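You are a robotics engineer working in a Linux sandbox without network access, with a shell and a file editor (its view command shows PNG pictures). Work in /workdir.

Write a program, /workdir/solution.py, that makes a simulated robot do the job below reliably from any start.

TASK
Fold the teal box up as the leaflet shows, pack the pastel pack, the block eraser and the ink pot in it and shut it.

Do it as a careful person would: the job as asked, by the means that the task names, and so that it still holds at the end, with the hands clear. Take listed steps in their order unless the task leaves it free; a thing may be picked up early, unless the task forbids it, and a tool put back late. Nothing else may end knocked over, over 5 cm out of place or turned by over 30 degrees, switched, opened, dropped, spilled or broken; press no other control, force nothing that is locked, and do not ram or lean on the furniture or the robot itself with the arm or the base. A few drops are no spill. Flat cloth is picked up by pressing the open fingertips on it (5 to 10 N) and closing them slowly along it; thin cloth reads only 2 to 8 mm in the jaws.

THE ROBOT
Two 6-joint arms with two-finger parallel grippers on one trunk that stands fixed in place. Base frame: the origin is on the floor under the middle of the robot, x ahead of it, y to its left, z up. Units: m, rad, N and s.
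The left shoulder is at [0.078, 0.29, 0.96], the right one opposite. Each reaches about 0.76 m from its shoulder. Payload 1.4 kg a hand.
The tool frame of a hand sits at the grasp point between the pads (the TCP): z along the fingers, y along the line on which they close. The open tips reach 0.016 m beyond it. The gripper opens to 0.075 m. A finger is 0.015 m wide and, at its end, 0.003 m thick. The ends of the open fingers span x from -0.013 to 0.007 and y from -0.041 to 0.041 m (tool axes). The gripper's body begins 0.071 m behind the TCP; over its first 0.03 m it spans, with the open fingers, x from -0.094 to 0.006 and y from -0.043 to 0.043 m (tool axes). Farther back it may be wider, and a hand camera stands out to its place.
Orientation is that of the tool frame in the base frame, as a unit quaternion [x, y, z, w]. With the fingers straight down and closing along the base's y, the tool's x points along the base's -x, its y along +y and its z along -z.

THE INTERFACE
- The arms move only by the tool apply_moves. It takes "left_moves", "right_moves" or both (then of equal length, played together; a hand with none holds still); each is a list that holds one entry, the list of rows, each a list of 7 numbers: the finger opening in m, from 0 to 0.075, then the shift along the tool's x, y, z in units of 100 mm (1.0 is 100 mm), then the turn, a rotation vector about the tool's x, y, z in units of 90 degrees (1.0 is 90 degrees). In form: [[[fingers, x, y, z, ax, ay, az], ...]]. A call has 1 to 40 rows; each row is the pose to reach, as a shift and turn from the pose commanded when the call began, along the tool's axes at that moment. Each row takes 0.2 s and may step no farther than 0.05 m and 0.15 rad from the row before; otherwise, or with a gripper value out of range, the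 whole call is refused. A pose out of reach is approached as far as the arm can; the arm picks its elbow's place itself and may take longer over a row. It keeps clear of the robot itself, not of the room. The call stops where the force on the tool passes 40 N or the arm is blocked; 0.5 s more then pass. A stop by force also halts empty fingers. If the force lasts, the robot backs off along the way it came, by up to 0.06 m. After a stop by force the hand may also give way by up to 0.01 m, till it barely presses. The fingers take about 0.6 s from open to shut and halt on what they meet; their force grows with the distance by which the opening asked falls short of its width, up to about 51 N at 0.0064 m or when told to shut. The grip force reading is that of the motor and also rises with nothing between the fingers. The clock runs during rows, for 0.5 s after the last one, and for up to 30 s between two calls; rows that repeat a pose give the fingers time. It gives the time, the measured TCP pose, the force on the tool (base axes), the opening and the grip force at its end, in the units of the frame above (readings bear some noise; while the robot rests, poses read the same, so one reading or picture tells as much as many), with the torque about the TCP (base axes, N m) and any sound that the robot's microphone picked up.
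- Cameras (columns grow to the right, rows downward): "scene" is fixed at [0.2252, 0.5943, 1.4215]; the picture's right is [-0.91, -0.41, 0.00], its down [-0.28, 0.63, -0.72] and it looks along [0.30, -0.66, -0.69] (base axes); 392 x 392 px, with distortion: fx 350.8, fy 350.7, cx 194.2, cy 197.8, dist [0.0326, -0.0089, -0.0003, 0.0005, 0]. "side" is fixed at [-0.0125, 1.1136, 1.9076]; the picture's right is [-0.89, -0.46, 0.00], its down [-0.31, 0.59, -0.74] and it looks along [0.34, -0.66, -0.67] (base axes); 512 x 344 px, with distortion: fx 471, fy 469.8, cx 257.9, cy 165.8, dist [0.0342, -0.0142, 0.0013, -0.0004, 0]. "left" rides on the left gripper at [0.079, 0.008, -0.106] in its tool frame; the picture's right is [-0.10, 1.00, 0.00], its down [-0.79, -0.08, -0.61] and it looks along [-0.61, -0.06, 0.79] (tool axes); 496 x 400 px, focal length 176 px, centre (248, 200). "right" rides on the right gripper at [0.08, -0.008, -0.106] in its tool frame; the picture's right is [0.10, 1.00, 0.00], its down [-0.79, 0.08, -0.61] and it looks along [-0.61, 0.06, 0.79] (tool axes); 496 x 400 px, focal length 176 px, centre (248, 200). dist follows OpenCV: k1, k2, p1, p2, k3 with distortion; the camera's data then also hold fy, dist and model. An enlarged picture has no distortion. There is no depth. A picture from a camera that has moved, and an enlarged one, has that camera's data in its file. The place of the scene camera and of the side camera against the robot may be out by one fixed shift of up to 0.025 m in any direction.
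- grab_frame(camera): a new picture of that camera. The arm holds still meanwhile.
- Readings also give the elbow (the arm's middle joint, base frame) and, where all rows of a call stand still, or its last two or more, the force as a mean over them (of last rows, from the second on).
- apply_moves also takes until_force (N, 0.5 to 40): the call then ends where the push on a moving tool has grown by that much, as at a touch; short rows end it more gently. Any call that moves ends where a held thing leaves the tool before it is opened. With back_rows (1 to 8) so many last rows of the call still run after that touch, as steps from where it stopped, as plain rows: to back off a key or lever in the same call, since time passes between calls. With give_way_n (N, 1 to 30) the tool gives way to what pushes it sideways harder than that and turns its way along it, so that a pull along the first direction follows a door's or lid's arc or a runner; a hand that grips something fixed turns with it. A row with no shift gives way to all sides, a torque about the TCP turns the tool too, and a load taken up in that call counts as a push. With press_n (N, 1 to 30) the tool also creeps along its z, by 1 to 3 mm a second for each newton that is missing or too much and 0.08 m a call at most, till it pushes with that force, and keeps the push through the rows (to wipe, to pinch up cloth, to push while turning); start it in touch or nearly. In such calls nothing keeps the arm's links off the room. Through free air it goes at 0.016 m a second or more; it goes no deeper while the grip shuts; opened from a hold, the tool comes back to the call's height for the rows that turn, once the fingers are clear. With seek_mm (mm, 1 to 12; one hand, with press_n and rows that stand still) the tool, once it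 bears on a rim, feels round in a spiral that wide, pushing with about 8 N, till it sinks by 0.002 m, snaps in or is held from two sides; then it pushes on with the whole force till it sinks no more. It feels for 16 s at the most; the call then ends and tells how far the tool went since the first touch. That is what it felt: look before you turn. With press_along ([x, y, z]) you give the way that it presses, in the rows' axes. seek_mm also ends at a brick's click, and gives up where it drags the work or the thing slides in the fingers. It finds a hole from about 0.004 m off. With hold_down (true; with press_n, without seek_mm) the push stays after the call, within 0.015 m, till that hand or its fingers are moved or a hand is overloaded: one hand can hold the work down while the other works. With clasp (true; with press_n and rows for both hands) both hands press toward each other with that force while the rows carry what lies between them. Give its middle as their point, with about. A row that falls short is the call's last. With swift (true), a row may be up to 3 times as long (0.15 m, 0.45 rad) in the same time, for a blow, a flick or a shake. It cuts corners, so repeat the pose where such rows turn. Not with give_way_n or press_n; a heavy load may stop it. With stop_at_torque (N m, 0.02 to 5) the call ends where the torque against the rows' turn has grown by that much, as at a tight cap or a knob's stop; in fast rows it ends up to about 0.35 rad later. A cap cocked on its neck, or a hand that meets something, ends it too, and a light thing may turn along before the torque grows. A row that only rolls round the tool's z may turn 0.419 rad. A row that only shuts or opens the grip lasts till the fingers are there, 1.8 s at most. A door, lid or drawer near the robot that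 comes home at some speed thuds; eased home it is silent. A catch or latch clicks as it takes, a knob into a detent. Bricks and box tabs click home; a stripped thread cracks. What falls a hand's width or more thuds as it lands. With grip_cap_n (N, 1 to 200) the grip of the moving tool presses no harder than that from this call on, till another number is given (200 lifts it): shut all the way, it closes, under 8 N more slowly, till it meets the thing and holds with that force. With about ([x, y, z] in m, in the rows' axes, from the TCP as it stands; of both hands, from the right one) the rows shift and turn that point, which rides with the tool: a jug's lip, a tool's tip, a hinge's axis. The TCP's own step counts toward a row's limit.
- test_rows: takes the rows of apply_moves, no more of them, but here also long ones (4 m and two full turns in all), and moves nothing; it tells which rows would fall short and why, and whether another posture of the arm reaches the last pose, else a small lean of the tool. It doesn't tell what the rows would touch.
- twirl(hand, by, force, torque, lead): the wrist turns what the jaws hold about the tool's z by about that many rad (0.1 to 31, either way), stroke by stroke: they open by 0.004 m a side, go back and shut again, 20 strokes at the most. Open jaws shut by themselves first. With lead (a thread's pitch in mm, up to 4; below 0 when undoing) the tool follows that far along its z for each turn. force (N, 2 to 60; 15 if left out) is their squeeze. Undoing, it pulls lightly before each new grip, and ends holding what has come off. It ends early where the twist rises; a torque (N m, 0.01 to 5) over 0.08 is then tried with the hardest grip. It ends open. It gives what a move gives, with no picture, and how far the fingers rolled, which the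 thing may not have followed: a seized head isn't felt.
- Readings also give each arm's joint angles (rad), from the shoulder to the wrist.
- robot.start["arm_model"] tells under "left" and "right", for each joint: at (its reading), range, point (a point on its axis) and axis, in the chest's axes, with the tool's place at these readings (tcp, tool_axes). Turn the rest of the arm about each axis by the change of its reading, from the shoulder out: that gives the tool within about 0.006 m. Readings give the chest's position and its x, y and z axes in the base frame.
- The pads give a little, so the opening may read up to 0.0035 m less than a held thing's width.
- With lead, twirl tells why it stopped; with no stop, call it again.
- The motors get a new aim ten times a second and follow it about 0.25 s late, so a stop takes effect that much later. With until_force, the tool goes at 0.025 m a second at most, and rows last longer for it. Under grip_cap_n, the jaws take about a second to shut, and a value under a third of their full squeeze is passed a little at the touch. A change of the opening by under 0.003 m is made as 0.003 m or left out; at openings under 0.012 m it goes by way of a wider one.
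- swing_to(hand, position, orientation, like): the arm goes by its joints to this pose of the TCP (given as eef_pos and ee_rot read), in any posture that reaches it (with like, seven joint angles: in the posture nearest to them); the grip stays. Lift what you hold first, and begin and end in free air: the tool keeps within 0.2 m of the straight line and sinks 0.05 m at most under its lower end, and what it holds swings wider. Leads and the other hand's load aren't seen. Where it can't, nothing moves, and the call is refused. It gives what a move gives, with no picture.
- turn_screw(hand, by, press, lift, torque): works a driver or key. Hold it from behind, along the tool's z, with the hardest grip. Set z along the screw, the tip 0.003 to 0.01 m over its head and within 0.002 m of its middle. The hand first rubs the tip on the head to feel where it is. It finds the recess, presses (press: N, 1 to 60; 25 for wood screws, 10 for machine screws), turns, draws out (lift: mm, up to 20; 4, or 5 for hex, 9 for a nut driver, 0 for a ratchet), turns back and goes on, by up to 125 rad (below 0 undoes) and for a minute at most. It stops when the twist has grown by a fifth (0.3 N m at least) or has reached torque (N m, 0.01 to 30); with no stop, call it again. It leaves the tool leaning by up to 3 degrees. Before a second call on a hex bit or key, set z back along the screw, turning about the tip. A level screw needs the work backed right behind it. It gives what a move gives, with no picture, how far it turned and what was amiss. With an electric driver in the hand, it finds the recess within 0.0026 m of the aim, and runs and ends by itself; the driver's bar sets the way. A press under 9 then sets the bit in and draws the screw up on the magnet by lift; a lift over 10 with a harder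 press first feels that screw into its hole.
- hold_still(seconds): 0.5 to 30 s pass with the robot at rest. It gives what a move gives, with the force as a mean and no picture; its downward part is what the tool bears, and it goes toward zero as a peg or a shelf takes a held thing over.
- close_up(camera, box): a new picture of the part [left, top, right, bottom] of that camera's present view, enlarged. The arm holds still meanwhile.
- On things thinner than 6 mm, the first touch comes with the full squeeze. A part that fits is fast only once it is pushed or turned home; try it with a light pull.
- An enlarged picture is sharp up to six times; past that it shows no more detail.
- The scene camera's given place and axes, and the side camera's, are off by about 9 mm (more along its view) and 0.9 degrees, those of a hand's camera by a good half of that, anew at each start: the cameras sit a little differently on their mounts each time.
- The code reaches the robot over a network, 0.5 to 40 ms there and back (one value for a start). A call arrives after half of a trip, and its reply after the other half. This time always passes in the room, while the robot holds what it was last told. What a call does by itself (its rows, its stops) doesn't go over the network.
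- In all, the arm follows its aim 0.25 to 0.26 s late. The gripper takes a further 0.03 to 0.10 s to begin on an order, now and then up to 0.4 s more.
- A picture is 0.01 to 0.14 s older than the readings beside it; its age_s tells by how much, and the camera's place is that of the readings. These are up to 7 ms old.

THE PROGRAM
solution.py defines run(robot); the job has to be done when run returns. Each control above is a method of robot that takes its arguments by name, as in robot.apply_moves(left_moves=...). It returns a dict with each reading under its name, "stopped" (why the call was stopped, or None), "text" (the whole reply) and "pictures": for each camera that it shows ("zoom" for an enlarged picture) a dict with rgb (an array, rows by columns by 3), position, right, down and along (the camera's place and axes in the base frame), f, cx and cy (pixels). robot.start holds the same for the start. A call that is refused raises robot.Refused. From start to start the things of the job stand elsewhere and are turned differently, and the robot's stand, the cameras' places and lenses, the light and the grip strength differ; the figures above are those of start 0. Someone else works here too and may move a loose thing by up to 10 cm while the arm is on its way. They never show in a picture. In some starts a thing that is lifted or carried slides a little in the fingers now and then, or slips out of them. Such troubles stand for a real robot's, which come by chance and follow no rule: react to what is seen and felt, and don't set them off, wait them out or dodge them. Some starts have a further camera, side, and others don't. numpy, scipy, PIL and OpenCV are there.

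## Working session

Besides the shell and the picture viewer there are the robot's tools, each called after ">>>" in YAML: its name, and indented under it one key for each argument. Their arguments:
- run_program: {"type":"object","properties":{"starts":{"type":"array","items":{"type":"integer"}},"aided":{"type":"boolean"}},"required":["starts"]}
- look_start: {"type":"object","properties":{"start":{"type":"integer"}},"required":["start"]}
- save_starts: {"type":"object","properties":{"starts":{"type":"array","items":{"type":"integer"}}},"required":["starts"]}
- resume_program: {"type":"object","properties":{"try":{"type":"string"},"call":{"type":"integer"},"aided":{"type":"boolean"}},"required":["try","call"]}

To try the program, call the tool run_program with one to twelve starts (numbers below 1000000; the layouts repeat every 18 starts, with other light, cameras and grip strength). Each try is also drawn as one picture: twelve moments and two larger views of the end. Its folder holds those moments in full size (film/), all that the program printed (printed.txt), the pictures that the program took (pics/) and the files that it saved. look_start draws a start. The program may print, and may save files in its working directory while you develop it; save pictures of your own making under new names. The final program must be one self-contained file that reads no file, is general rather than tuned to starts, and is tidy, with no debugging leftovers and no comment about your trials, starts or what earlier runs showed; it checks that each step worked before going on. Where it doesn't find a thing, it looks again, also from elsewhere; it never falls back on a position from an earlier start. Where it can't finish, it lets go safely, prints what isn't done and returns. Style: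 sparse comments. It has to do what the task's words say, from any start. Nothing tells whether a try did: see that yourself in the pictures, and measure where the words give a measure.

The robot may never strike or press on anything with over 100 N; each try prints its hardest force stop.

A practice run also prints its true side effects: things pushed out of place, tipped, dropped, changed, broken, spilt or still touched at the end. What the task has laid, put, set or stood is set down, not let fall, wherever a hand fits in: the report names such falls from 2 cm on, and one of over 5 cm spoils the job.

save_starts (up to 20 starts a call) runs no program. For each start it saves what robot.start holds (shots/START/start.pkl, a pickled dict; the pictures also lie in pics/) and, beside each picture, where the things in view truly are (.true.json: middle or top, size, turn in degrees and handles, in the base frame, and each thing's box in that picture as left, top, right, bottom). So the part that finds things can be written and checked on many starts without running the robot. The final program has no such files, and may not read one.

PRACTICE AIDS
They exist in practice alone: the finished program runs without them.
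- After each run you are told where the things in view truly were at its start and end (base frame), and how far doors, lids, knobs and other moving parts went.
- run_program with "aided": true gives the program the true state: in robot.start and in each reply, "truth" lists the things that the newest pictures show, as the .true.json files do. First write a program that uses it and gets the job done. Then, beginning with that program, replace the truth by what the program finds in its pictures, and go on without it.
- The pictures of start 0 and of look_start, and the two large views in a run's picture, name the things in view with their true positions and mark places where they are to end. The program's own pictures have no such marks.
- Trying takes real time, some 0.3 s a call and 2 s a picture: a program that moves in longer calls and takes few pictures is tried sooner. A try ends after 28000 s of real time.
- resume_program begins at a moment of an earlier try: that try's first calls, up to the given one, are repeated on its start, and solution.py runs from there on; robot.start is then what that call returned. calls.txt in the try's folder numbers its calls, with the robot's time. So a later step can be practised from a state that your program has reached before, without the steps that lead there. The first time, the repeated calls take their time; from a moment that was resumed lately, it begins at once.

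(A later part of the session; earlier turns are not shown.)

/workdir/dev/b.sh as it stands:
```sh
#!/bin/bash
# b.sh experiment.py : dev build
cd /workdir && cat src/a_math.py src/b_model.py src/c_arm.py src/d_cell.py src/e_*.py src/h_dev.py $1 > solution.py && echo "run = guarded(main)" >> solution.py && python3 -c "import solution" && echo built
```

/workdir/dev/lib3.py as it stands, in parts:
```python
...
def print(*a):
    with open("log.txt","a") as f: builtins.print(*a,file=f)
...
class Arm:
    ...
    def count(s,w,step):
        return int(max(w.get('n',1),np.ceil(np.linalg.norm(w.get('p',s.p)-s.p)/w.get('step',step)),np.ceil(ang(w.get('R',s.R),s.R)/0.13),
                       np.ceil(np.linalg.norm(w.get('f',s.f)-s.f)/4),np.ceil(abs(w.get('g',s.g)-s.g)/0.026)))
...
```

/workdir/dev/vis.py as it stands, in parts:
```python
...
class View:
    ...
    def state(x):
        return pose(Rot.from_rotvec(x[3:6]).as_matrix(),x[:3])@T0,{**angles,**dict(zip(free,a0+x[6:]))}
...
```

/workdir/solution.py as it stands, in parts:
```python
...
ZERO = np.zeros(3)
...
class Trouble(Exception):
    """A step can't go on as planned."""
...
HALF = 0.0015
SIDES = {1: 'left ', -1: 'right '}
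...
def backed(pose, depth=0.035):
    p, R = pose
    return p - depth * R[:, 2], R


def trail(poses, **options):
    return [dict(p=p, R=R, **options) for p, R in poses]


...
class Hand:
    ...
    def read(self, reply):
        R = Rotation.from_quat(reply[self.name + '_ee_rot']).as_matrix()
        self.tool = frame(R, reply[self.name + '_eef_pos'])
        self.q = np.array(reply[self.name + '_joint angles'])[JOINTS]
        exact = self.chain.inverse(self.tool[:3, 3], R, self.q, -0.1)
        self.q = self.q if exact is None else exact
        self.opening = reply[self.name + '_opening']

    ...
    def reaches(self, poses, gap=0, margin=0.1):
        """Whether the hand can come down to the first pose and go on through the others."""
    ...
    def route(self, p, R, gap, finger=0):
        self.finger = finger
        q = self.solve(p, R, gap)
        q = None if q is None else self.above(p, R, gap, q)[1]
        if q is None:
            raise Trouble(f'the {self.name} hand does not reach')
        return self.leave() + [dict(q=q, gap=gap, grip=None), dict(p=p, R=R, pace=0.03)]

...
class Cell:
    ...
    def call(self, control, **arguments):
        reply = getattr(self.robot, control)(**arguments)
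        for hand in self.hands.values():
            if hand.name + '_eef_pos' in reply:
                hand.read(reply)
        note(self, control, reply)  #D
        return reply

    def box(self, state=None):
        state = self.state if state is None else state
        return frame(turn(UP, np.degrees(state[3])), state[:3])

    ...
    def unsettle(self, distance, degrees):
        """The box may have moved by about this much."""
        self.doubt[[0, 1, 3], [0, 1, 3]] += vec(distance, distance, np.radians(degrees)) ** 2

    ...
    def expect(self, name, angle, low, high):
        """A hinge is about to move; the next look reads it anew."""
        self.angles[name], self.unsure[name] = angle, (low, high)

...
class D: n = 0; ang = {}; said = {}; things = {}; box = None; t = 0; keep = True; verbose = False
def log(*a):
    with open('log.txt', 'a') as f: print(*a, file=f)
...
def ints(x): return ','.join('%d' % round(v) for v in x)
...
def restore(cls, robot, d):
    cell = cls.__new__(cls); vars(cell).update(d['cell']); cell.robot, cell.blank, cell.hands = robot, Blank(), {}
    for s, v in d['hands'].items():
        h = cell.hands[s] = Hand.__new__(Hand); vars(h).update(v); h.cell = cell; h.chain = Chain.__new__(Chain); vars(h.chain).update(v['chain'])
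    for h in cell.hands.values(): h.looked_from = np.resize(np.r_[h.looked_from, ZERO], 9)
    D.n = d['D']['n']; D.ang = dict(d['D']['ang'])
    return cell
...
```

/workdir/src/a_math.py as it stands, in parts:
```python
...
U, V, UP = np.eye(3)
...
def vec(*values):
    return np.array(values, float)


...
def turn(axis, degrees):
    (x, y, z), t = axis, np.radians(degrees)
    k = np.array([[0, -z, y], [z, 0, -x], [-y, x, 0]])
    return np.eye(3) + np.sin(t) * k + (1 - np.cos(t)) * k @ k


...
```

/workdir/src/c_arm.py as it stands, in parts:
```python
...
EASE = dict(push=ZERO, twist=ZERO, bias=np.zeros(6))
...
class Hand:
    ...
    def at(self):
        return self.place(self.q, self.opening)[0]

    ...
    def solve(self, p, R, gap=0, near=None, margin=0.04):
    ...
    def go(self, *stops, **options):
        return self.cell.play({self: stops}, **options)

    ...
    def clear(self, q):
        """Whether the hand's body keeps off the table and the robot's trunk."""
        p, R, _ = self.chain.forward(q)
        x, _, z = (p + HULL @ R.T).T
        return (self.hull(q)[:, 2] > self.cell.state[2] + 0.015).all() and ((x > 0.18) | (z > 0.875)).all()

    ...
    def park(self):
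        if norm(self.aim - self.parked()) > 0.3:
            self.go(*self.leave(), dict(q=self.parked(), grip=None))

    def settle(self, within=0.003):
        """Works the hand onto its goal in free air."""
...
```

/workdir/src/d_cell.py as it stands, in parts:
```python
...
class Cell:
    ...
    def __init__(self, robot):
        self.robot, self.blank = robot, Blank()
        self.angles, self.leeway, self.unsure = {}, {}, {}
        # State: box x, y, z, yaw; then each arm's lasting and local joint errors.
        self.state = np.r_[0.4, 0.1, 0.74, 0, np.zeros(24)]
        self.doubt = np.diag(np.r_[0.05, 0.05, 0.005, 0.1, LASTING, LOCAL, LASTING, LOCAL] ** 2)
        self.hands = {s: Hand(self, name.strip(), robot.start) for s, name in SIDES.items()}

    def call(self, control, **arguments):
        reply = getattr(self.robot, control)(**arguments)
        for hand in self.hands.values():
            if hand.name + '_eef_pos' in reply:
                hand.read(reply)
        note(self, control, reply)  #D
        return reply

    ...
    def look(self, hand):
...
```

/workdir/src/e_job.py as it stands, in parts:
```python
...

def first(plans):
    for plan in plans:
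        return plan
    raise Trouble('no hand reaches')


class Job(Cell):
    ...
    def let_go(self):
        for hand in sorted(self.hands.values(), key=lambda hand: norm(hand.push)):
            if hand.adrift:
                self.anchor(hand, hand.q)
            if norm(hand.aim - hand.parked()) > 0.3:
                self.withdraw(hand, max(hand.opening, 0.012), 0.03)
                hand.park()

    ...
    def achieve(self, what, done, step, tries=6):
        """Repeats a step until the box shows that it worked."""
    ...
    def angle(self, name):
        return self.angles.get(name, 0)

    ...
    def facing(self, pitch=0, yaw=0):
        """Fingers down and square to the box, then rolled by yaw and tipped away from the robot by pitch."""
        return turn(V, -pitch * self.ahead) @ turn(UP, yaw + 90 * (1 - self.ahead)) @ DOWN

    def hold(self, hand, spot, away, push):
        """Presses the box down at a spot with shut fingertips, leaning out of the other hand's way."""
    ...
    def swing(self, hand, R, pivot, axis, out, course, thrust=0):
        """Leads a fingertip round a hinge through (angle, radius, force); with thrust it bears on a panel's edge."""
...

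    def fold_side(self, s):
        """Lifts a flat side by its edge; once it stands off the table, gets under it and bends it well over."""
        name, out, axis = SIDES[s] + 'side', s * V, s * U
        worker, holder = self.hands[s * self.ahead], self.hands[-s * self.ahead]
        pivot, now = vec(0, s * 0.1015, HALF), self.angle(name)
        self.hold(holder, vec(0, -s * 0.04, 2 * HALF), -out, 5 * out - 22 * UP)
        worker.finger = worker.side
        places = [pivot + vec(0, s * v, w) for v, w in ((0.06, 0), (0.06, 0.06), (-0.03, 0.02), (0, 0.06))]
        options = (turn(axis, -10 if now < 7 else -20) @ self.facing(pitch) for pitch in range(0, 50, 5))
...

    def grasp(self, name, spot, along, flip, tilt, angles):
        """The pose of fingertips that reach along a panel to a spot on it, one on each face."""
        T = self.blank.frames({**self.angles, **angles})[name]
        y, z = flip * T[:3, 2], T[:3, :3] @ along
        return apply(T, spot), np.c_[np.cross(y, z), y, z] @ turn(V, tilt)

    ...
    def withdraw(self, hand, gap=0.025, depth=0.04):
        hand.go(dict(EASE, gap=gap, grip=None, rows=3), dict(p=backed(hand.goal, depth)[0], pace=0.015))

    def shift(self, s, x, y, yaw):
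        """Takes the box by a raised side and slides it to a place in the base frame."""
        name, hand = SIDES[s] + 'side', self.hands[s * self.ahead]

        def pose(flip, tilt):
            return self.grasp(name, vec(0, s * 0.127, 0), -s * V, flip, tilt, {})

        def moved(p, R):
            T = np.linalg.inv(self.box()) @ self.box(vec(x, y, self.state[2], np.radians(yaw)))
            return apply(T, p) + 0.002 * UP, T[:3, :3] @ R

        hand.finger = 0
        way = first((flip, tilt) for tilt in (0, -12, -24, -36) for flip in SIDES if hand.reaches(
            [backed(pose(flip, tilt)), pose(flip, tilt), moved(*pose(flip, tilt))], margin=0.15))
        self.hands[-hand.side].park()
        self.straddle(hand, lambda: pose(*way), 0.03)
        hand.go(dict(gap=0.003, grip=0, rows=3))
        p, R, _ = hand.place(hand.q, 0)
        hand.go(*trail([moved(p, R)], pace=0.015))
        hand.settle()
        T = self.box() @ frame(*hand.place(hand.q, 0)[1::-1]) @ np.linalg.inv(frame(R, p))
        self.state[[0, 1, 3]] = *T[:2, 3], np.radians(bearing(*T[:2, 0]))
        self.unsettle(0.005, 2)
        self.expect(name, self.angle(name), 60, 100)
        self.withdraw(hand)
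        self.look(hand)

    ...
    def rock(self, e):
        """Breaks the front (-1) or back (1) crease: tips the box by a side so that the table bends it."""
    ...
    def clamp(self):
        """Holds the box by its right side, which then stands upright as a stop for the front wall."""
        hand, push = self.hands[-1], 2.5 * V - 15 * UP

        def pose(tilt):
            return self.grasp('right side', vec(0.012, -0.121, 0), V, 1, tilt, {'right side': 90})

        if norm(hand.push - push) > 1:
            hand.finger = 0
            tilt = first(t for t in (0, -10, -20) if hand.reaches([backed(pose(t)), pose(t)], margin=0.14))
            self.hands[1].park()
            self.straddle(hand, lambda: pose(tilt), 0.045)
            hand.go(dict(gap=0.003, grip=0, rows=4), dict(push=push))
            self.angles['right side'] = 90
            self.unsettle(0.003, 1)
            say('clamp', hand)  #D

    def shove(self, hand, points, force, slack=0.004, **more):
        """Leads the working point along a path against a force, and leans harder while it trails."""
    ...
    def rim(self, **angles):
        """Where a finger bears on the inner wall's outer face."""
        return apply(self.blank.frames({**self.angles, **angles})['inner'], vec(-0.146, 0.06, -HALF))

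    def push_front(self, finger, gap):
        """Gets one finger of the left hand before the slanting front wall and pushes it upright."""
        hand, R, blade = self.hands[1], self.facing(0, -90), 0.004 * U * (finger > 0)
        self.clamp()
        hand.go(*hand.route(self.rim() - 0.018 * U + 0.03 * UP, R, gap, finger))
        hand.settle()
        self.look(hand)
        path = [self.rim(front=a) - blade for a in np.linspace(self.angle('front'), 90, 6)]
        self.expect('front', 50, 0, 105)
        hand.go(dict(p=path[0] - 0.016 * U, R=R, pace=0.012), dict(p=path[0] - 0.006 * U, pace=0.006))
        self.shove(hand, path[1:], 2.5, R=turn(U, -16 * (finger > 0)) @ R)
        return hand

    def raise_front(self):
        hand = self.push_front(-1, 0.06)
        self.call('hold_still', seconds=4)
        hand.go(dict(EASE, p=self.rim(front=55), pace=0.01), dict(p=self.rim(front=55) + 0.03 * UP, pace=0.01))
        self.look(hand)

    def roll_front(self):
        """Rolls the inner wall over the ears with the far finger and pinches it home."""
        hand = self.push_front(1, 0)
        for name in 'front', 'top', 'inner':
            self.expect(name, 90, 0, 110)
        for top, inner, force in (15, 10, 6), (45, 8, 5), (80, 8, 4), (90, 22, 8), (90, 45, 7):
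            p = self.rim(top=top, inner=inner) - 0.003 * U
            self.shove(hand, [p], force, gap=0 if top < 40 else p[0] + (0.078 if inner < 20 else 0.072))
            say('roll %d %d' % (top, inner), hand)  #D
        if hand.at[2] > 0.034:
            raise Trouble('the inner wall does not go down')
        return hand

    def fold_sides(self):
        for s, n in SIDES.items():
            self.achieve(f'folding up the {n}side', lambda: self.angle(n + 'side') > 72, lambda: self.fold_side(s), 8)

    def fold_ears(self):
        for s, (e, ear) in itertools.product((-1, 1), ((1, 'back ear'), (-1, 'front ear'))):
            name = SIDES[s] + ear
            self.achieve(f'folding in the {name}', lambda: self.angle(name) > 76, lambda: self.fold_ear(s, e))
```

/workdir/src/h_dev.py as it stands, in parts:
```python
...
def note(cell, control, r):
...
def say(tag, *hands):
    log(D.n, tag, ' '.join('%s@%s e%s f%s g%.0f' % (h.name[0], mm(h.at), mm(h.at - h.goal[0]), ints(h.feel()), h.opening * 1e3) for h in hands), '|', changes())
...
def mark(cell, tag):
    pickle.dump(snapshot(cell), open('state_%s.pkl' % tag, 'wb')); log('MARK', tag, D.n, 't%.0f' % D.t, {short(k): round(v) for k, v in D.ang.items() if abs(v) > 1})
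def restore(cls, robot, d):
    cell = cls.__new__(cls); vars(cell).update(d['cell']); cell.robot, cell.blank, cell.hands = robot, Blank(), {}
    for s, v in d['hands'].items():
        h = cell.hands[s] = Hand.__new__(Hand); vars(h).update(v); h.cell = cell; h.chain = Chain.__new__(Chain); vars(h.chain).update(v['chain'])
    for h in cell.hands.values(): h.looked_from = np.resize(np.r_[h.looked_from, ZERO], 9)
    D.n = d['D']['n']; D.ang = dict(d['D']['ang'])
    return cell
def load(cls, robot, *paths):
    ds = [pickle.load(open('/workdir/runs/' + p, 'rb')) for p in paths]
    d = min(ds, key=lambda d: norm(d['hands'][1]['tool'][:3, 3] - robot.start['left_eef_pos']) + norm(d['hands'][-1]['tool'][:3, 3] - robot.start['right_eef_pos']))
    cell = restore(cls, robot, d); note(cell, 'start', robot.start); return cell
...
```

```bash
cd /workdir && cat > dev/x4.py <<'EOF'
def main(robot):
    j = load(Job, robot, '029_start0/state_rock.pkl', '029_start15/state_rock.pkl')
    j.raise_front()
    hand = j.roll_front()
    for u, w, gap in (-0.042, 0.022, 0.027), (-0.05, 0.024, 0.016), (-0.056, 0.026, 0.0094):
        hand.go(dict(EASE, p=vec(u, 0.06, w), gap=gap, pace=0.004))
        say('pinch', hand)
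    hand.go(dict(grip=0, rows=6), grip_cap_n=25); say('cap25', hand)
    hand.go(dict(grip=0, rows=6), grip_cap_n=200); say('cap200', hand)
    hand.go(dict(grip=0, rows=6), grip_cap_n=10); say('cap10', hand)
    for f in 8, 14, 20, 26:
        hand.go(dict(push=-f * UP, rows=3)); say('drag', hand)
        if hand.at[2] < 0.01: break
    hand.go(dict(push=-3 * UP, p=hand.at))
    r = j.hands[-1]
    j.withdraw(r, 0.02, 0.045); say('left alone', hand, r)
    R = turn(U, 18) @ j.facing(0)
    spot = vec(-0.061, -0.07, 0.048)
    r.go(dict(p=spot + 0.02 * UP, R=R, gap=0, pace=0.02), grip_cap_n=200); r.settle(); say('over', r)
    r.go(dict(p=spot, R=R, pace=0.005))
    for f in 5, 10, 16, 22:
        r.go(dict(push=-f * UP, rows=3)); say('press', r, hand)
    hand.go(dict(gap=0.014, grip=None, rows=4)); say('loose', hand)
    hand.go(dict(grip=0, rows=5), grip_cap_n=200); say('tight', hand)
    r.go(EASE, dict(p=spot + 0.03 * UP)); say('off', r)
    r.park()
    hand.finger = 0
    j.withdraw(hand, 0.07, 0.07)
    j.look(hand)
    j.let_go()
    mark(j, 'roll')
EOF
dev/b.sh dev/x4.py
```

```text
built
```

>>> resume_program:
  try: "029_start0"
  call: 153
  aided: true

```text
start 0: the program ran to its end; ended at 407 s after 50 calls; force stops 0; side effects: none; picture: runs/035_start0/film.png
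truly, at the start (base frame, m): teal box middle [0.411, 0.104, 0.741], turned -85.0 degrees; pastel pack middle [0.433, -0.11, 0.748], turned -36.0 degrees; teal box inside top [0.413, 0.104, 0.743], turned -85.0 degrees; block eraser middle [0.319, -0.12, 0.748], turned 38.0 degrees; ink pot middle [0.638, -0.056, 0.755], turned 167.0 degrees; teal box wall top middle [0.301, 0.094, 0.741], turned to -0.0 degrees (shut 90.0, open 0.0); teal box front wall middle [0.326, 0.096, 0.741], turned to -0.0 degrees (shut 90.0, open 0.0); teal box inner wall middle [0.276, 0.092, 0.741], turned to 0.0 degrees (shut 90.0, open 0.0); teal box left front ear middle [0.313, 0.219, 0.741], turned to -0.0 degrees (shut 90.0, open 0.0); teal box right front ear middle [0.334, -0.026, 0.741], turned to -0.0 degrees (shut 90.0, open 0.0); teal box left side middle [0.4, 0.227, 0.741], turned to 0.0 degrees (shut 90.0, open 0.0); teal box right side middle [0.422, -0.019, 0.741], turned to 0.0 degrees (shut 90.0, open 0.0); teal box back wall middle [0.496, 0.111, 0.741], turned to -0.0 degrees (shut 90.0, open 0.0); teal box left back ear middle [0.485, 0.234, 0.741], turned to 0.0 degrees (shut 90.0, open 0.0); teal box right back ear middle [0.506, -0.011, 0.741], turned to 0.0 degrees (shut 90.0, open 0.0); teal box lid middle [0.577, 0.118, 0.741], turned to -0.0 degrees (shut 90.0, open 0.0)
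truly, at the end (base frame, m): teal box middle [0.353, 0.12, 0.742], turned -86.0 degrees; pastel pack middle [0.433, -0.11, 0.748], turned -36.0 degrees; teal box inside top [0.355, 0.12, 0.743], turned -86.0 degrees; block eraser middle [0.319, -0.12, 0.748], turned 38.0 degrees; ink pot middle [0.638, -0.056, 0.755], turned 167.0 degrees; folded red t-shirt middle [0.445, 0.42, 0.771], turned -89.0 degrees; teal box left side middle [0.347, 0.221, 0.763], turned to 89.1 degrees (shut 90.0, open 0.0); folded red t-shirt middle [0.455, 0.424, 0.75], turned -91.0 degrees; teal box left front ear middle [0.288, 0.19, 0.763], turned to 89.5 degrees (shut 90.0, open 0.0); teal box left back ear middle [0.412, 0.201, 0.763], turned to 83.8 degrees (shut 90.0, open 0.0); teal box wall top middle [0.292, 0.116, 0.785], turned to 88.0 degrees (shut 90.0, open 0.0); teal box front wall middle [0.289, 0.116, 0.763], turned to 89.3 degrees (shut 90.0, open 0.0); teal box inner wall middle [0.296, 0.116, 0.764], turned to 91.1 degrees (shut 90.0, open 0.0); teal box left lid wing middle [0.515, 0.243, 0.742], turned to 0.0 degrees (shut 90.0, open 0.0); teal box back wall middle [0.439, 0.125, 0.742], turned to -0.2 degrees (shut 90.0, open 0.0); teal box right front ear middle [0.297, 0.041, 0.763], turned to 89.5 degrees (shut 90.0, open 0.0)
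truly, parts that move: teal box wall top turns from 90 (shut) to 0 (open) degrees: -0 at the start, -0 to 95.4 on the way, 88 at the end; teal box front wall turns from 90 (shut) to 0 (open) degrees: -0 at the start, -0 to 91.5 on the way, 89.3 at the end; teal box inner wall turns from 90 (shut) to 0 (open) degrees: 0 at the start, 0 to 109.2 on the way, 91.1 at the end; teal box left front ear turns from 90 (shut) to 0 (open) degrees: -0 at the start, -0 to 104.6 on the way, 89.5 at the end; teal box right front ear turns from 90 (shut) to 0 (open) degrees: -0 at the start, -0 to 110.7 on the way, 89.5 at the end; teal box left side turns from 90 (shut) to 0 (open) degrees: 0 at the start, 0 to 91.9 on the way, 89.1 at the end; teal box right side turns from 90 (shut) to 0 (open) degrees: 0 at the start, 0 to 91.8 on the way, 89.1 at the end; teal box back wall turns from 90 (shut) to 0 (open) degrees: -0 at the start, -0.7 to 0.7 on the way, -0.2 at the end
```

```bash
cd /workdir && tail -n +9 runs/035_start0/log.txt
```

```text
175 roll 90 22 l@-26,63,34 e4,3,0 f-4,-1,-6 g42 | top 92 front 85 inner 22 LFE 95 RFE 89 LS 92
176 roll 90 45 l@-40,62,21 e-3,2,-2 f-6,-1,-3 g36 | box 0.361 0.116 1 t0 front 88 inner 52 LFE 89 LS 90
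177 pinch l@-41,57,18 e1,-3,-4 f-1,1,5 g27 | box 0.357 0.115 3 t0 top 95 inner 51
178 pinch l@-48,57,22 e2,-3,-2 f-1,1,3 g18 | box 0.358 0.116 2 t1 top 92 inner 67
179 pinch l@-48,59,25 e8,-1,-1 f-1,0,3 g15 | box 0.359 0.117 2 t2 top 80 inner 85 RS 92
180 cap25 l@-49,60,25 e7,0,-1 f-1,0,2 g15 | box 0.359 0.117 2 t3 inner 87 LS 88
181 cap200 l@-56,60,26 e0,0,0 f0,0,0 g9 | box 0.358 0.118 2 t2 top 71 front 90 inner 109
182 cap10 l@-56,60,25 e0,0,-1 f0,0,0 g9 | 
183 drag l@-57,61,24 e-1,1,-2 f0,0,-7 g9 | 
184 drag l@-59,62,22 e-3,2,-4 f-1,0,-11 g9 | box 0.357 0.118 3 t1 RS 90
185 drag l@-59,64,19 e-3,4,-7 f-1,1,-14 g9 | box 0.357 0.118 3 t0 RS 89
186 drag l@-59,64,18 e-3,4,-8 f-2,1,-20 g9 | top 73 inner 108
188 left alone l@-57,61,18 e2,-3,-1 f0,1,-1 g9 r@11,-106,59 e-1,-4,-7 f0,0,2 g20 | box 0.357 0.118 3 t1 top 79 inner 102
190 over r@-60,-68,66 e1,2,-2 f0,0,1 g0 | box 0.357 0.118 3 t0
192 press r@-60,-67,47 e1,3,-1 f0,0,-4 g0 l@-57,61,17 e2,-3,-1 f0,1,-1 g9 | box 0.357 0.118 3 t1
   >> 193 heard: click, click
193 press r@-60,-68,46 e1,2,-2 f0,0,-9 g0 l@-57,61,17 e2,-3,-1 f0,1,-1 g10 | top 80 inner 100
194 press r@-60,-69,45 e1,1,-3 f0,0,-14 g0 l@-57,61,17 e2,-3,-1 f0,1,-1 g10 | box 0.357 0.118 3 t0
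195 press r@-61,-70,44 e0,0,-4 f0,0,-20 g0 l@-57,61,17 e2,-3,-1 f-1,1,-1 g10 | top 82 inner 98
196 loose l@-58,63,14 e2,-2,-4 f-1,1,2 g15 | top 88 inner 92
197 tight l@-61,63,14 e-2,-2,-4 f-1,1,2 g9 | box 0.355 0.119 4 t1 top 89
198 off r@-60,-66,79 e1,4,1 f0,-1,0 g0 | 
201 look l 301 0.81 RFE 86(90) LFE 87(90) top 106(88) inner 88(91) | box 0.353 0.120 4 t0 top 88
MARK roll 203 t408 {'top': 88, 'front': 89, 'inner': 91, 'LFE': 90, 'RFE': 90, 'LS': 89, 'RS': 89, 'LBE': 84, 'RBE': 84}
```

```bash
cd /workdir
python3 - <<'EOF'
s = open('src/e_job.py').read()

# ---- sides and wings share one routine
a = s.index("    def fold_side(self, s):")
b = s.index("    def grasp(self")
s = s[:a] + '''    def fold_up(self, s, part):
        """Lifts a flat side or wing by its edge; once it stands off the table, gets under it and bends it well over."""
        name, out, axis = SIDES[s] + part, s * V, s * U
        worker, holder = self.hands[s * self.ahead], self.hands[-s * self.ahead]
        u, v, width, last = (0, 0.1015, 0.0435, 131) if part == 'side' else (0.165, 0.097, 0.0345, 165)
        pivot, now, radius = vec(u, s * v, HALF), self.angle(name), width - 0.0105
        self.hold(holder, vec(u, -s * 0.04, 2 * HALF), -out, 5 * out - 22 * UP)
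        worker.finger = worker.side
        places = [pivot + vec(0, s * v, w) for v, w in ((0.06, 0), (0.06, 0.06), (-0.03, 0.02), (0, 0.06))]
        options = (turn(axis, -10 if now < 7 else -20) @ self.facing(pitch) for pitch in range(0, 50, 5))
        R = first(R for R in options if worker.reaches([(p, R) for p in places], 0.04, 0.2))
        if now < 7:
            edge = pivot + width * out - HALF * UP
            worker.go(*worker.route(edge + 0.01 * out + 0.02 * UP, R, 0.04, worker.side))
            worker.settle()
            self.look(worker)
            self.expect(name, 12, 0, 70)
            worker.go(dict(p=edge + 0.008 * out, R=R, pace=0.01), dict(push=-5 * UP, rows=2),
                      dict(p=edge - 0.004 * out, pace=0.004), dict(push=-5 * UP - 11 * out, rows=3),
                      dict(push=-11 * out))
            self.swing(worker, R, pivot, axis, out, [(10, 0, 3.5), (22, 0, 5), (34, 0, 4), (44, 0, 4)], 11)
            worker.go(dict(push=ZERO), dict(EASE, p=pivot + (width + 0.007) * out + 0.055 * UP, pace=0.01))
        else:
            start = max(0, now - 35)
            self.expect(name, 0.58 * last, 0, 110)
            worker.go(*worker.route(pivot + (width + 0.016) * out + 0.04 * UP, R, 0.04, worker.side),
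                      dict(p=pivot + turn(axis, start) @ out * (width + 0.013), push=-2 * UP * (start == 0), pace=0.015),
                      dict(p=pivot + turn(axis, start) @ out * (radius + 0.003), pace=0.006), dict(push=-2.5 * out))
            course = [(angle, radius, 2.5) for angle in (35, 75, 110, last - 6, last) if angle > start + 15]
            self.swing(worker, R, pivot, axis, out, course)
            say('over', worker)  #D
            self.call('hold_still', seconds=12)
            worker.go(EASE, dict(p=pivot + 0.02 * out + 0.055 * UP, pace=0.01))
        self.look(holder)

''' + s[b:]

s = s.replace("""        hand.go(dict(EASE, gap=gap, grip=None, rows=3), dict(p=backed(hand.goal, depth)[0], pace=0.015))""",
"""        hand.go(dict(EASE, gap=gap, grip=None, rows=3), dict(p=backed(hand.goal, depth)[0], pace=0.015), grip_cap_n=200)""")

a = s.index("    def push_front(self")
b = s.index("    def fold_sides(self):")
s = s[:a] + '''    def push_front(self, finger, gap):
        """Gets one finger of the left hand before the slanting front wall and pushes it upright."""
        hand, R, blade = self.hands[1], self.facing(0, -90), 0.004 * (finger > 0)
        self.clamp()
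        out = turn(V, max(0, sum(map(self.angle, ROLL)) - 90)) @ -U
        hand.go(*hand.route(self.rim() + 0.018 * out + 0.03 * UP, R, gap, finger))
        hand.settle()
        self.look(hand)
        path = [self.rim(front=a) + blade * out for a in np.linspace(self.angle('front'), 90, 6)]
        self.expect('front', 50, 0, 105)
        hand.go(dict(p=path[0] + 0.016 * out, R=R, pace=0.012), dict(p=path[0] + 0.006 * out, pace=0.006))
        self.shove(hand, path[1:], 2.5, R=turn(U, -16 * (finger > 0)) @ R, gap=0.07 if out[2] > 0.5 else gap)
        return hand

    def raise_front(self):
        hand = self.push_front(-1, 0.06)
        self.call('hold_still', seconds=4)
        hand.go(dict(EASE, p=self.rim(front=55), pace=0.01), dict(p=self.rim(front=55) + 0.03 * UP, pace=0.01))
        self.look(hand)

    def roll_front(self):
        """Rolls the inner wall over the ears with the far finger, pinches it and presses its tabs home."""
        hand, other, done = self.push_front(1, 0), self.hands[-1], self.angle('top') + self.angle('inner')
        for name in ROLL:
            self.expect(name, 90, 0, 105)
        for top, inner, force, gap in ((15, 10, 6, 0), (45, 8, 5, 0.04), (80, 8, 4, 0.065), (90, 22, 8, 0.06),
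                                       (90, 45, 7, 0.036)):
            if top + inner > min(done, 130):
                self.shove(hand, [self.rim(top=top, inner=inner) - 0.003 * U], force, gap=gap)
                say('roll %d %d' % (top, inner), hand) if D.verbose else 0  #D
        if hand.at[2] > 0.034:
            raise Trouble('the inner wall does not go down')
        hand.go(*(dict(EASE, p=vec(u, 0.06, w), gap=gap, pace=0.004) for u, w, gap in (
            (-0.042, 0.022, 0.027), (-0.05, 0.023, 0.016), (-0.056, 0.024, 0.0094))), dict(grip=0, rows=6))
        hand.go(dict(push=-3 * UP, rows=4), grip_cap_n=8)
        say('pinch', hand)  #D
        self.withdraw(other, 0.02, 0.045)
        spot = vec(-0.061, -0.07, 0.048)
        other.go(dict(p=spot + 0.02 * UP, R=turn(U, 18) @ self.facing(), gap=0, pace=0.02))
        other.settle(0.002)
        other.go(dict(p=spot, pace=0.005), dict(push=-20 * UP), dict(rows=3))
        say('press', other, hand)  #D
        hand.go(dict(gap=0.014, grip=None, rows=4), dict(gap=0.0094, grip=0, rows=5), grip_cap_n=200)
        hand.finger = 0
        other.go(EASE, dict(p=spot + 0.03 * UP))
        other.park()
        self.unsettle(0.004, 2)
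        self.withdraw(hand, 0.07, 0.08)
        self.look(hand)
        if self.angle('front') > 83:
            for name in ROLL + ['left side', 'right side', 'left front ear', 'right front ear']:
                self.angles[name], self.leeway[name] = 89.3, 0.5

    def fold_front(self):
        if self.angle('front') < 20:
            self.rock(-1)
        elif self.angle('front') < 40:
            self.raise_front()
        else:
            self.roll_front()

    def raise_lid(self):
        """One stroke: takes the lid by its left wing and rolls it up, while the table holds the box."""
        hand, back, lid = self.hands[1], self.angle('back'), self.angle('lid')

        def pose(tilt, angle=None, slide=0):
            angles = {} if angle is None else dict(back=min(angle - lid, 90), lid=max(angle - 90, lid))
            p, R = self.grasp('left wing', vec(0.17, 0.113, 0), -V, -1, tilt, {'left wing': 90, **angles})
            return p + slide * U, R

        def plans():
            for last, slide, lean in itertools.product(range(125, int(back + lid) + 30, -12), (0, 0.03), (-20, -10, 0, 10)):
                tilt, course = back + lid - lean, np.linspace(back + lid, last, 8)
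                poses = [pose(tilt, *step) for step in zip(course, np.linspace(0, slide, 8))]
                if tilt < 65 and hand.reaches([backed(pose(tilt))] + poses, margin=0.14):
                    yield tilt, course, slide

        hand.finger = 0
        tilt, course, slide = first(plans())
        log('plan lid', tilt, ints(course[[0, -1]]), slide)  #D
        self.hands[-1].park()
        self.straddle(hand, lambda: pose(tilt), 0.036)
        hand.go(dict(gap=0.003, grip=0, rows=3))
        stops = trail((pose(tilt, *step) for step in zip(course, np.linspace(0, slide, 8))), pace=0.012, push=-3 * UP)
        self.expect('back', 0.55 * min(course[-1], 90), 0, 90)
        self.expect('lid', max(lid, 0.45 * (course[-1] - 90)), 0, 45)
        self.unsettle(0.01, 3)
        hand.go(*stops[1:])
        say('raised', hand)  #D
        self.call('hold_still', seconds=4)
        hand.go(*[stop for stop, angle in zip(stops, course) if angle > 0.5 * course[-1]][::-1])
        self.withdraw(hand, 0.036)
        self.look(hand)

    def fold_flap(self):
        """Takes the flap between the fingers and rolls it in while the lid sinks back."""
        hand, now = self.hands[1], self.angle('flap')

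        def pose(tilt, back, lid, flap):
            return self.grasp('flap', vec(0.238, 0.025, 0), -U, 1, tilt, dict(back=back, lid=lid, flap=flap))

        def start(tilt, lead):
            back, lid = self.angle('back'), self.angle('lid')
            return pose(tilt, back, lid, self.angle('flap'))[0], pose(tilt, back, lid, now + lead)[1]

        def course(lead, last):
            return np.linspace((self.angle('back'), self.angle('lid'), now + lead), (12, 0, last), 8)

        def plans():
            for last, lead, tilt in itertools.product((152, 140, 125), (0, 10, 20, 30, 40), (0, -15)):
                poses = [backed(start(tilt, lead)), start(tilt, lead)] + [pose(tilt, *a) for a in course(lead, last)]
                if hand.reaches(poses, margin=0.14):
                    yield tilt, lead, last

        hand.finger = 0
        tilt, lead, last = first(plans())
        log('plan flap', tilt, lead, last)  #D
        self.hands[-1].park()
        self.straddle(hand, lambda: start(tilt, lead), 0.045)
        poses = [pose(tilt, *a) for a in course(lead, last)]
        self.expect('back', 30, 0, 70)
        self.expect('lid', 8, 0, 40)
        self.expect('flap', 0.57 * last, 0, 110)
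        self.unsettle(0.01, 3)
        hand.go(dict(gap=0.003, grip=0, rows=4))
        say('forked', hand)  #D
        hand.go(*trail(poses, pace=0.01, push=-2 * UP))
        say('rolled', hand)  #D
        self.call('hold_still', seconds=12)
        hand.go(*trail((pose(tilt, *a) for a in np.linspace((12, 0, last), (30, 8, 0.57 * last), 4)), pace=0.012))
        self.withdraw(hand, 0.03, 0.06)
        self.look(hand)

''' + s[b:]
s = s.replace("lambda: self.fold_side(s), 8)", "lambda: self.fold_up(s, 'side'), 8)")
s = s.replace("def first(plans):", "ROLL = ['front', 'top', 'inner']\n\n\ndef first(plans):").replace("job\n\n\nROLL", "job\n\nROLL")
s += '''
    def fold_wings(self):
        for s, n in SIDES.items():
            self.achieve(f'folding in the {n}wing', lambda: self.angle(n + 'wing') > 84, lambda: self.fold_up(s, 'wing'), 8)
'''
open('src/e_job.py','w').write(s)
EOF
cat > tmp/p3.py <<'EOF'
import sys, pickle, time
sys.path.insert(0, '/workdir')
import solution as S
from solution import *
S.log = print
class Stop(Exception): pass
def setup(x, y, **angles):
    j = restore(Job, None, pickle.load(open('/workdir/runs/035_start0/state_roll.pkl', 'rb')))
    j.state[[0, 1, 3]] = x, y, 0
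    j.angles.update(top=90, inner=90, **{'left wing': 90, 'right wing': 90}); j.angles.update(angles)
    def straddle(*a, **k): raise Stop
    j.straddle = straddle
    for h in j.hands.values(): h.park = lambda: None
    return j
if __name__ == '__main__':
  for x, y in (0.30, 0.11), (0.345, 0.11), (0.30, 0.03), (0.345, 0.18):
    print('==', x, y)
    for f, a in ('raise_lid', {}), ('raise_lid', dict(back=36)), ('raise_lid', dict(back=50)), ('fold_flap', dict(back=50, lid=13)), ('fold_flap', dict(back=50, lid=0)):
        t = time.time()
        try: getattr(setup(x, y, **a), f)()
        except Stop: pass
        except Trouble as e: print(f, a, e)
EOF
dev/b.sh dev/x4.py && python3 tmp/p3.py
```

```text
built
== 0.3 0.11
plan lid 10 0,77 0.03
plan lid 36 36,89 0.03
plan lid 50 50,89 0
plan flap 0 30 140
plan flap 0 40 140
== 0.345 0.11
plan lid 0 0,65 0
plan lid 36 36,101 0.03
plan lid 50 50,113 0.03
plan flap 0 30 140
fold_flap {'back': 50, 'lid': 0} no hand reaches
== 0.3 0.03
plan lid 0 0,77 0
plan lid 36 36,101 0.03
plan lid 50 50,101 0.03
fold_flap {'back': 50, 'lid': 13} no hand reaches
fold_flap {'back': 50, 'lid': 0} no hand reaches
== 0.345 0.18
plan lid 0 0,65 0
plan lid 36 36,101 0.03
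plan lid 50 50,101 0
plan flap 0 30 140
fold_flap {'back': 50, 'lid': 0} no hand reaches
```

```bash
cd /workdir && cat > tmp/p4.py <<'EOF'
from p3 import *
for x, y in (0.30, 0.11), (0.345, 0.11), (0.30, 0.03), (0.345, 0.18):
    j = setup(x, y, back=50, lid=10)
    print('==', x, y)
    for s, flip in itertools.product(SIDES, SIDES):
        h = j.hands[s]; h.finger = 0
        out = []
        for tilt in -25, 0, 25:
            def pose(b, l, f): return j.grasp('flap', vec(0.238, -flip * 0.02, 0), -U, flip, tilt, dict(back=b, lid=l, flap=f))
            lead = [a for a in range(0, 70, 5) if h.reaches([backed((pose(50, 10, 0)[0], pose(50, 10, a)[1])), (pose(50, 10, 0)[0], pose(50, 10, a)[1])], margin=0.12)]
            last = []
            for a in range(100, 175, 5):
                q = h.solve(*pose(12, 0, 110), 0)
                q = None if q is None else h.solve(*pose(12, 0, a), 0, q, 0.12)
                if q is not None and h.clear(q): last.append(a)
            out.append('t%d lead %s last %s' % (tilt, lead[:1], last[-1:]))
        print(h.name[0], flip, ' | '.join(out))
EOF
cd tmp && python3 p4.py; python3 - <<'EOF'
import pickle
d = pickle.load(open('/workdir/shots/0/start.pkl','rb'))
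m = d['arm_model']['left']
for k in m: print(k, m[k])
EOF
```

```text
== 0.3 0.11
l 1 t-25 lead [] last [] | t0 lead [] last [150] | t25 lead [20] last [140]
l -1 t-25 lead [25] last [145] | t0 lead [35] last [150] | t25 lead [50] last [140]
r 1 t-25 lead [35] last [150] | t0 lead [60] last [110] | t25 lead [] last []
r -1 t-25 lead [] last [] | t0 lead [] last [] | t25 lead [] last []
== 0.345 0.11
l 1 t-25 lead [] last [] | t0 lead [35] last [150] | t25 lead [25] last [140]
l -1 t-25 lead [30] last [150] | t0 lead [40] last [150] | t25 lead [50] last [140]
r 1 t-25 lead [45] last [150] | t0 lead [] last [] | t25 lead [] last []
r -1 t-25 lead [] last [] | t0 lead [] last [] | t25 lead [] last []
== 0.3 0.03
l 1 t-25 lead [] last [] | t0 lead [] last [] | t25 lead [] last [140]
l -1 t-25 lead [25] last [150] | t0 lead [40] last [150] | t25 lead [65] last [140]
r 1 t-25 lead [25] last [150] | t0 lead [45] last [150] | t25 lead [] last []
r -1 t-25 lead [] last [] | t0 lead [] last [] | t25 lead [] last []
== 0.345 0.18
l 1 t-25 lead [] last [150] | t0 lead [35] last [150] | t25 lead [25] last [140]
l -1 t-25 lead [30] last [145] | t0 lead [35] last [150] | t25 lead [45] last [140]
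r 1 t-25 lead [60] last [] | t0 lead [] last [] | t25 lead [] last []
r -1 t-25 lead [] last [] | t0 lead [] last [] | t25 lead [] last []
at [0.49986, 0.20246, 0.0, 1.47463, 1.46049, 1.58127, 0.48834]
range [[-2.58309, 3.01942], [-1.53589, 2.05949], [0.0, 0.0], [0.03491, 3.05433], [-1.53589, 1.53589], [0.03491, 3.10669], [-2.05949, 2.05949]]
point [[0.06, 0.3, -0.0409], [0.0775, 0.2904, 0.0], [0.0775, 0.2904, 0.0], [0.1241, 0.265, 0.2586], [0.3435, 0.1451, 0.2923], [0.3785, 0.1261, 0.2185], [0.3441, 0.1453, 0.183]]
axis [[0.0, 0.0, -1.0], [0.4793, 0.8777, 0.0], [0.0, 0.0, 0.0], [0.4793, 0.8777, 0.0], [0.4793, 0.8777, 0.0], [0.8777, -0.4793, 0.0041], [-0.0086, -0.0072, 0.9999]]
slides [False, False, False, False, False, False, False]
tcp [0.3012, 0.1467, 0.0516]
tool_axes [[-0.9999, 0.0115, -0.0085], [0.0114, 0.9999, 0.0073], [0.0086, 0.0072, -0.9999]]
```

```bash
cd /workdir && python3 - <<'EOF'
s = open('src/e_job.py').read()
s = s.replace("return self.grasp('flap', vec(0.238, 0.025, 0), -U, 1, tilt,", "return self.grasp('flap', vec(0.2385, 0.015, 0), -U, -1, tilt,")
s = s.replace("for last, lead, tilt in itertools.product((152, 140, 125), (0, 10, 20, 30, 40), (0, -15)):", "for lead, last, tilt in itertools.product(range(0, 50, 5), (150, 140), (-12, -25)):")
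s = s.replace("""        self.expect(name, self.angle(name), 60, 100)
        self.withdraw(hand)""", """        if self.angle('front') < 80:
            self.expect(name, self.angle(name), 60, 100)
        self.withdraw(hand)""")
open('src/e_job.py','w').write(s)
EOF
cat > dev/x4.py <<'EOF'
def main(robot):
    j = load(Job, robot, '029_start0/state_rock.pkl', '029_start15/state_rock.pkl')
    j.achieve('front', lambda: j.angle('front') > 83, j.fold_front)
    mark(j, 'front')
    j.shift(1, 0.31, 0.11, 0)
    j.fold_wings()
    for h in j.hands.values(): h.park()
    mark(j, 'wings')
    j.achieve('lid', lambda: j.angle('back') + j.angle('lid') > 46, j.raise_lid, 3)
    mark(j, 'lid')
    j.fold_flap()
    j.let_go()
    mark(j, 'flap')
EOF
dev/b.sh dev/x4.py && python3 tmp/p3.py
```

```text
built
== 0.3 0.11
plan lid 10 0,77 0.03
plan lid 36 36,89 0.03
plan lid 50 50,89 0
plan flap -25 20 140
plan flap -25 35 140
== 0.345 0.11
plan lid 0 0,65 0
plan lid 36 36,101 0.03
plan lid 50 50,113 0.03
plan flap -25 25 150
plan flap -25 40 150
== 0.3 0.03
plan lid 0 0,77 0
plan lid 36 36,101 0.03
plan lid 50 50,101 0.03
plan flap -25 20 150
plan flap -25 35 150
== 0.345 0.18
plan lid 0 0,65 0
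plan lid 36 36,101 0.03
plan lid 50 50,101 0
plan flap -12 30 140
plan flap -25 40 140
```

>>> resume_program:
  try: "029_start0"
  call: 153
  aided: true

```text
start 0: the program ran to its end; ended at 549 s after 110 calls; force stops 0; side effects: kit box right side is still touched; picture: runs/036_start0/film.png
truly, at the start (base frame, m): teal box middle [0.411, 0.104, 0.741], turned -85.0 degrees; pastel pack middle [0.433, -0.11, 0.748], turned -36.0 degrees; teal box inside top [0.413, 0.104, 0.743], turned -85.0 degrees; block eraser middle [0.319, -0.12, 0.748], turned 38.0 degrees; ink pot middle [0.638, -0.056, 0.755], turned 167.0 degrees; teal box wall top middle [0.301, 0.094, 0.741], turned to -0.0 degrees (shut 90.0, open 0.0); teal box front wall middle [0.326, 0.096, 0.741], turned to -0.0 degrees (shut 90.0, open 0.0); teal box inner wall middle [0.276, 0.092, 0.741], turned to 0.0 degrees (shut 90.0, open 0.0); teal box left front ear middle [0.313, 0.219, 0.741], turned to -0.0 degrees (shut 90.0, open 0.0); teal box right front ear middle [0.334, -0.026, 0.741], turned to -0.0 degrees (shut 90.0, open 0.0); teal box left side middle [0.4, 0.227, 0.741], turned to 0.0 degrees (shut 90.0, open 0.0); teal box right side middle [0.422, -0.019, 0.741], turned to 0.0 degrees (shut 90.0, open 0.0); teal box back wall middle [0.496, 0.111, 0.741], turned to -0.0 degrees (shut 90.0, open 0.0); teal box left back ear middle [0.485, 0.234, 0.741], turned to 0.0 degrees (shut 90.0, open 0.0); teal box right back ear middle [0.506, -0.011, 0.741], turned to 0.0 degrees (shut 90.0, open 0.0); teal box lid middle [0.577, 0.118, 0.741], turned to -0.0 degrees (shut 90.0, open 0.0)
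truly, at the end (base frame, m): teal box middle [0.354, 0.119, 0.741], turned -88.0 degrees; pastel pack middle [0.433, -0.11, 0.748], turned -36.0 degrees; teal box inside top [0.356, 0.119, 0.743], turned -88.0 degrees; block eraser middle [0.319, -0.12, 0.748], turned 38.0 degrees; ink pot middle [0.638, -0.056, 0.755], turned 167.0 degrees; teal box right side middle [0.357, 0.018, 0.763], turned to 89.5 degrees (shut 90.0, open 0.0); teal box right back ear middle [0.419, 0.044, 0.763], turned to 84.0 degrees (shut 90.0, open 0.0); teal box right front ear middle [0.294, 0.043, 0.763], turned to 87.1 degrees (shut 90.0, open 0.0); teal box inner wall middle [0.26, 0.116, 0.8], turned to 26.0 degrees (shut 90.0, open 0.0); teal box left front ear middle [0.288, 0.2, 0.771], turned to 85.6 degrees (shut 90.0, open 0.0); teal box wall top middle [0.259, 0.116, 0.776], turned to 22.5 degrees (shut 90.0, open 0.0); teal box front wall middle [0.275, 0.117, 0.757], turned to 46.9 degrees (shut 90.0, open 0.0); teal box left side middle [0.35, 0.228, 0.762], turned to 70.9 degrees (shut 90.0, open 0.0); teal box back wall middle [0.44, 0.122, 0.742], turned to 0.0 degrees (shut 90.0, open 0.0); teal box left back ear middle [0.414, 0.207, 0.77], turned to 83.8 degrees (shut 90.0, open 0.0); teal box right lid wing middle [0.526, 0.012, 0.742], turned to 0.6 degrees (shut 90.0, open 0.0)
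truly, parts that move: teal box wall top turns from 90 (shut) to 0 (open) degrees: -0 at the start, -0.6 to 89.8 on the way, 22.5 at the end; teal box front wall turns from 90 (shut) to 0 (open) degrees: -0 at the start, -0 to 91.5 on the way, 46.9 at the end; teal box inner wall turns from 90 (shut) to 0 (open) degrees: 0 at the start, 0 to 109.8 on the way, 26 at the end; teal box left front ear turns from 90 (shut) to 0 (open) degrees: -0 at the start, -0 to 103.9 on the way, 85.6 at the end; teal box right front ear turns from 90 (shut) to 0 (open) degrees: -0 at the start, -0 to 111 on the way, 87.1 at the end; teal box left side turns from 90 (shut) to 0 (open) degrees: 0 at the start, 0 to 91.5 on the way, 70.9 at the end; teal box right side turns from 90 (shut) to 0 (open) degrees: 0 at the start, 0 to 92.1 on the way, 89.5 at the end; teal box back wall turns from 90 (shut) to 0 (open) degrees: -0 at the start, -1.3 to 0.5 on the way, 0 at the end
```

```bash
cd /workdir && cat runs/036_start0/log.txt
```

```text
156 look r 198 0.85 | box 0.355 0.112 3 t0 top 1 front 31 inner 1 LFE 85 RFE 86 LS 76 RS 78 LBE 84 RBE 84
158 clamp r@10,-100,17 e-2,2,-4 f0,2,-13 g2 | RS 90
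161 look l 177 0.79 | 
166 look l 270 0.85 | box 0.357 0.113 2 t0 front 49
169 look l 244 0.77 | 
178 pinch l@-50,58,24 e6,-2,0 f-1,1,-2 g16 | box 0.358 0.115 2 t1 top 82 front 88 inner 83 LFE 89 RFE 90 LS 88
182 press r@-61,-70,45 e0,0,-3 f0,0,-18 g0 l@-52,58,23 e4,-2,-1 f0,1,-2 g15 | box 0.357 0.116 3 t1 inner 84 RS 88
187 look l 306 0.76 RS 88(80) top 55(48) inner 98(62) | box 0.356 0.116 2 t0 top 48 front 52 inner 62 LFE 86 RFE 87 LS 80 RS 80
191 look r 152 0.63 RS 88(80) top 54(48) inner 98(62) | 
193 clamp r@11,-100,15 e-1,2,-6 f0,2,-13 g2 | box 0.356 0.114 3 t0 RS 90
196 look l 231 0.77 top 54(48) inner 98(62) | 
201 pinch l@-46,56,22 e10,-4,-2 f1,1,-2 g42 | box 0.357 0.115 2 t0 top 32 front 57 inner 74
207 press r@-59,-59,39 e2,11,-9 f-1,-3,-13 g0 l@-56,61,23 e0,1,-1 f1,0,-4 g24 | box 0.364 0.114 -1 t1 front 55 inner 35 LFE 79 RFE 89 LS 77 RS 92 back -1
212 look l 179 0.57 LS 80(68) RS 88(80) front 94(51) top 94(15) inner 91(17) | box 0.365 0.116 1 t0 top 15 front 51 inner 17 LFE 86 RFE 87 LS 68 RS 80 back -0
212 !! front: the box is not seen where it should be  | 
216 look l 192 0.70 LS 80(68) RS 85(80) front 61(51) top 32(15) inner 105(17) | 
219 look r 158 0.58 LS 78(68) front 61(51) top 32(15) inner 105(17) | 
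219 !! front: the box is not seen where it should be  | 
223 look l 290 0.79 LS 80(68) RS 84(80) front 62(51) top 19(15) inner 105(17) | 
227 look r 140 0.77 LS 76(68) front 62(51) top 19(15) inner 105(17) | 
229 clamp r@13,-100,18 e1,2,-3 f0,2,-14 g2 | box 0.366 0.114 0 t0 RS 90
233 look l 199 0.73 LS 71(68) front 62(51) top 19(15) inner 105(17) | 
238 pinch l@-61,58,24 e-5,-2,0 f0,0,-4 g3 | front 40 LFE 90 LS 70
244 press r@-62,-65,36 e-1,5,-12 f0,-4,-13 g0 l@-62,58,24 e-6,-2,0 f0,1,-4 g3 | box 0.366 0.116 0 t0 RFE 88 RS 92
249 look l 370 0.91 RS 86(80) front 37(40) inner 24(17) | box 0.352 0.118 3 t0 LFE 86 RFE 84 RS 80
253 look r 186 0.87 front 37(40) inner 24(17) | 
255 clamp r@11,-99,18 e-1,3,-3 f0,2,-14 g2 | box 0.352 0.118 2 t0 RFE 87 RS 90
258 look l 265 0.82 inner 22(17) | 
   >> 260 the left forearm leant on something, up to 5 N
263 look l 237 0.82 front 44(47) top 14(22) inner 22(26) | box 0.354 0.119 2 t0 top 22 front 47 inner 26
TROUBLE front failed 263 
```

```bash
cd /workdir && python3 - <<'EOF'
s = open('src/e_job.py').read()
a = s.index("    def roll_front(self):")
b = s.index("    def fold_front(self):")
s = s[:a] + '''    def roll_front(self):
        """Rolls the inner wall over the ears with the far finger and pinches it shut, low down so that it slides."""
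        hand, done = self.push_front(1, 0), self.angle('top') + self.angle('inner')
        self.expect('top', 50, 0, 60)
        self.expect('inner', 55, 0, 68)
        for top, inner, force, gap in ((15, 10, 6, 0), (45, 8, 5, 0.04), (80, 8, 4, 0.065), (90, 22, 8, 0.06),
                                       (90, 45, 7, 0.036)):
            if top + inner > min(done, 130):
                self.shove(hand, [self.rim(front=90, top=top, inner=inner) - 0.003 * U], force, gap=gap)
                say('roll %d %d' % (top, inner), hand) if D.verbose else 0  #D
        if hand.at[2] > 0.034:
            raise Trouble('the inner wall does not go down')
        hand.go(dict(EASE, p=vec(-0.041, 0.06, 0.012), gap=0.028, pace=0.004, push=-2 * UP))
        for _ in range(3):
            say('low', hand)  #D
            hand.go(dict(EASE, p=vec(-0.047, 0.06, 0.007), gap=0.02, grip=None, pace=0.004),
                    dict(p=vec(-0.056, 0.06, 0.008), gap=0.0094, grip=0, rows=4), dict(rows=4))
            say('pinch', hand)  #D
            if hand.opening < 0.0115:
                break
        self.lock_front(hand, self.hands[-1])

    def lock_front(self, hand, other):
        """One hand keeps the fold shut, the other presses its tabs into the floor."""
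        spot, clicks = vec(-0.061, -0.07, 0.048), self.clicks
        hand.go(dict(push=-3 * UP, rows=4), grip_cap_n=8)
        self.withdraw(other, 0.02, 0.045)
        other.go(dict(p=spot + 0.02 * UP, R=turn(U, 18) @ self.facing(), gap=0, pace=0.02))
        other.settle(0.002)
        other.go(dict(p=spot, pace=0.005), dict(push=-20 * UP), dict(rows=3))
        say('press', other, hand)  #D
        for _ in range(3):
            if self.clicks < clicks + 2:
                hand.go(dict(gap=0.014, grip=None, rows=4), dict(gap=0.0094, grip=0, rows=5), grip_cap_n=200)
                say('again', other, hand)  #D
        hand.finger = 0
        other.go(EASE, dict(p=spot + 0.03 * UP))
        other.park()
        self.unsettle(0.004, 2)
        self.withdraw(hand, 0.07, 0.09)
        if self.clicks > clicks:
            self.locked()
        self.expect('front', self.angle('front'), 35, 93)
        self.look(hand)
        if self.angle('front') > 83:
            self.locked()

    def locked(self):
        for name in ROLL + [n + part for n in SIDES.values() for part in ('side', 'front ear')]:
            self.angles[name], self.leeway[name] = 89.3, 0.5
            self.unsure.pop(name, None)

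''' + s[b:]
s = s.replace("self.expect('front', 50, 0, 105)", "self.expect('front', 50, 0, 95)")
s = s.replace("""            self.angles['right side'] = 90
""", """            self.angles['right side'], self.leeway['right side'] = 90, 6
""")
s = s.replace("        elif self.angle('front') < 40:", "        elif sum(map(self.angle, ROLL)) < 42:")
open('src/e_job.py','w').write(s)
s = open('src/d_cell.py').read()
s = s.replace("self.angles, self.leeway, self.unsure = {}, {}, {}", "self.angles, self.leeway, self.unsure, self.clicks = {}, {}, {}, 0")
s = s.replace("        note(self, control, reply)  #D\n", "        self.clicks += ''.join(re.findall('heard:.*', reply['text'])).count('click')\n        note(self, control, reply)  #D\n")
open('src/d_cell.py','w').write(s)
s = open('src/h_dev.py').read()
s = s.replace("cell = cls.__new__(cls); vars(cell).update(d['cell']);", "cell = cls.__new__(cls); cell.clicks = 0; vars(cell).update(d['cell']);")
open('src/h_dev.py','w').write(s)
EOF
sed -i "s/j.fold_front)/j.fold_front, 3)/" dev/x4.py && dev/b.sh dev/x4.py
```

```text
built
```

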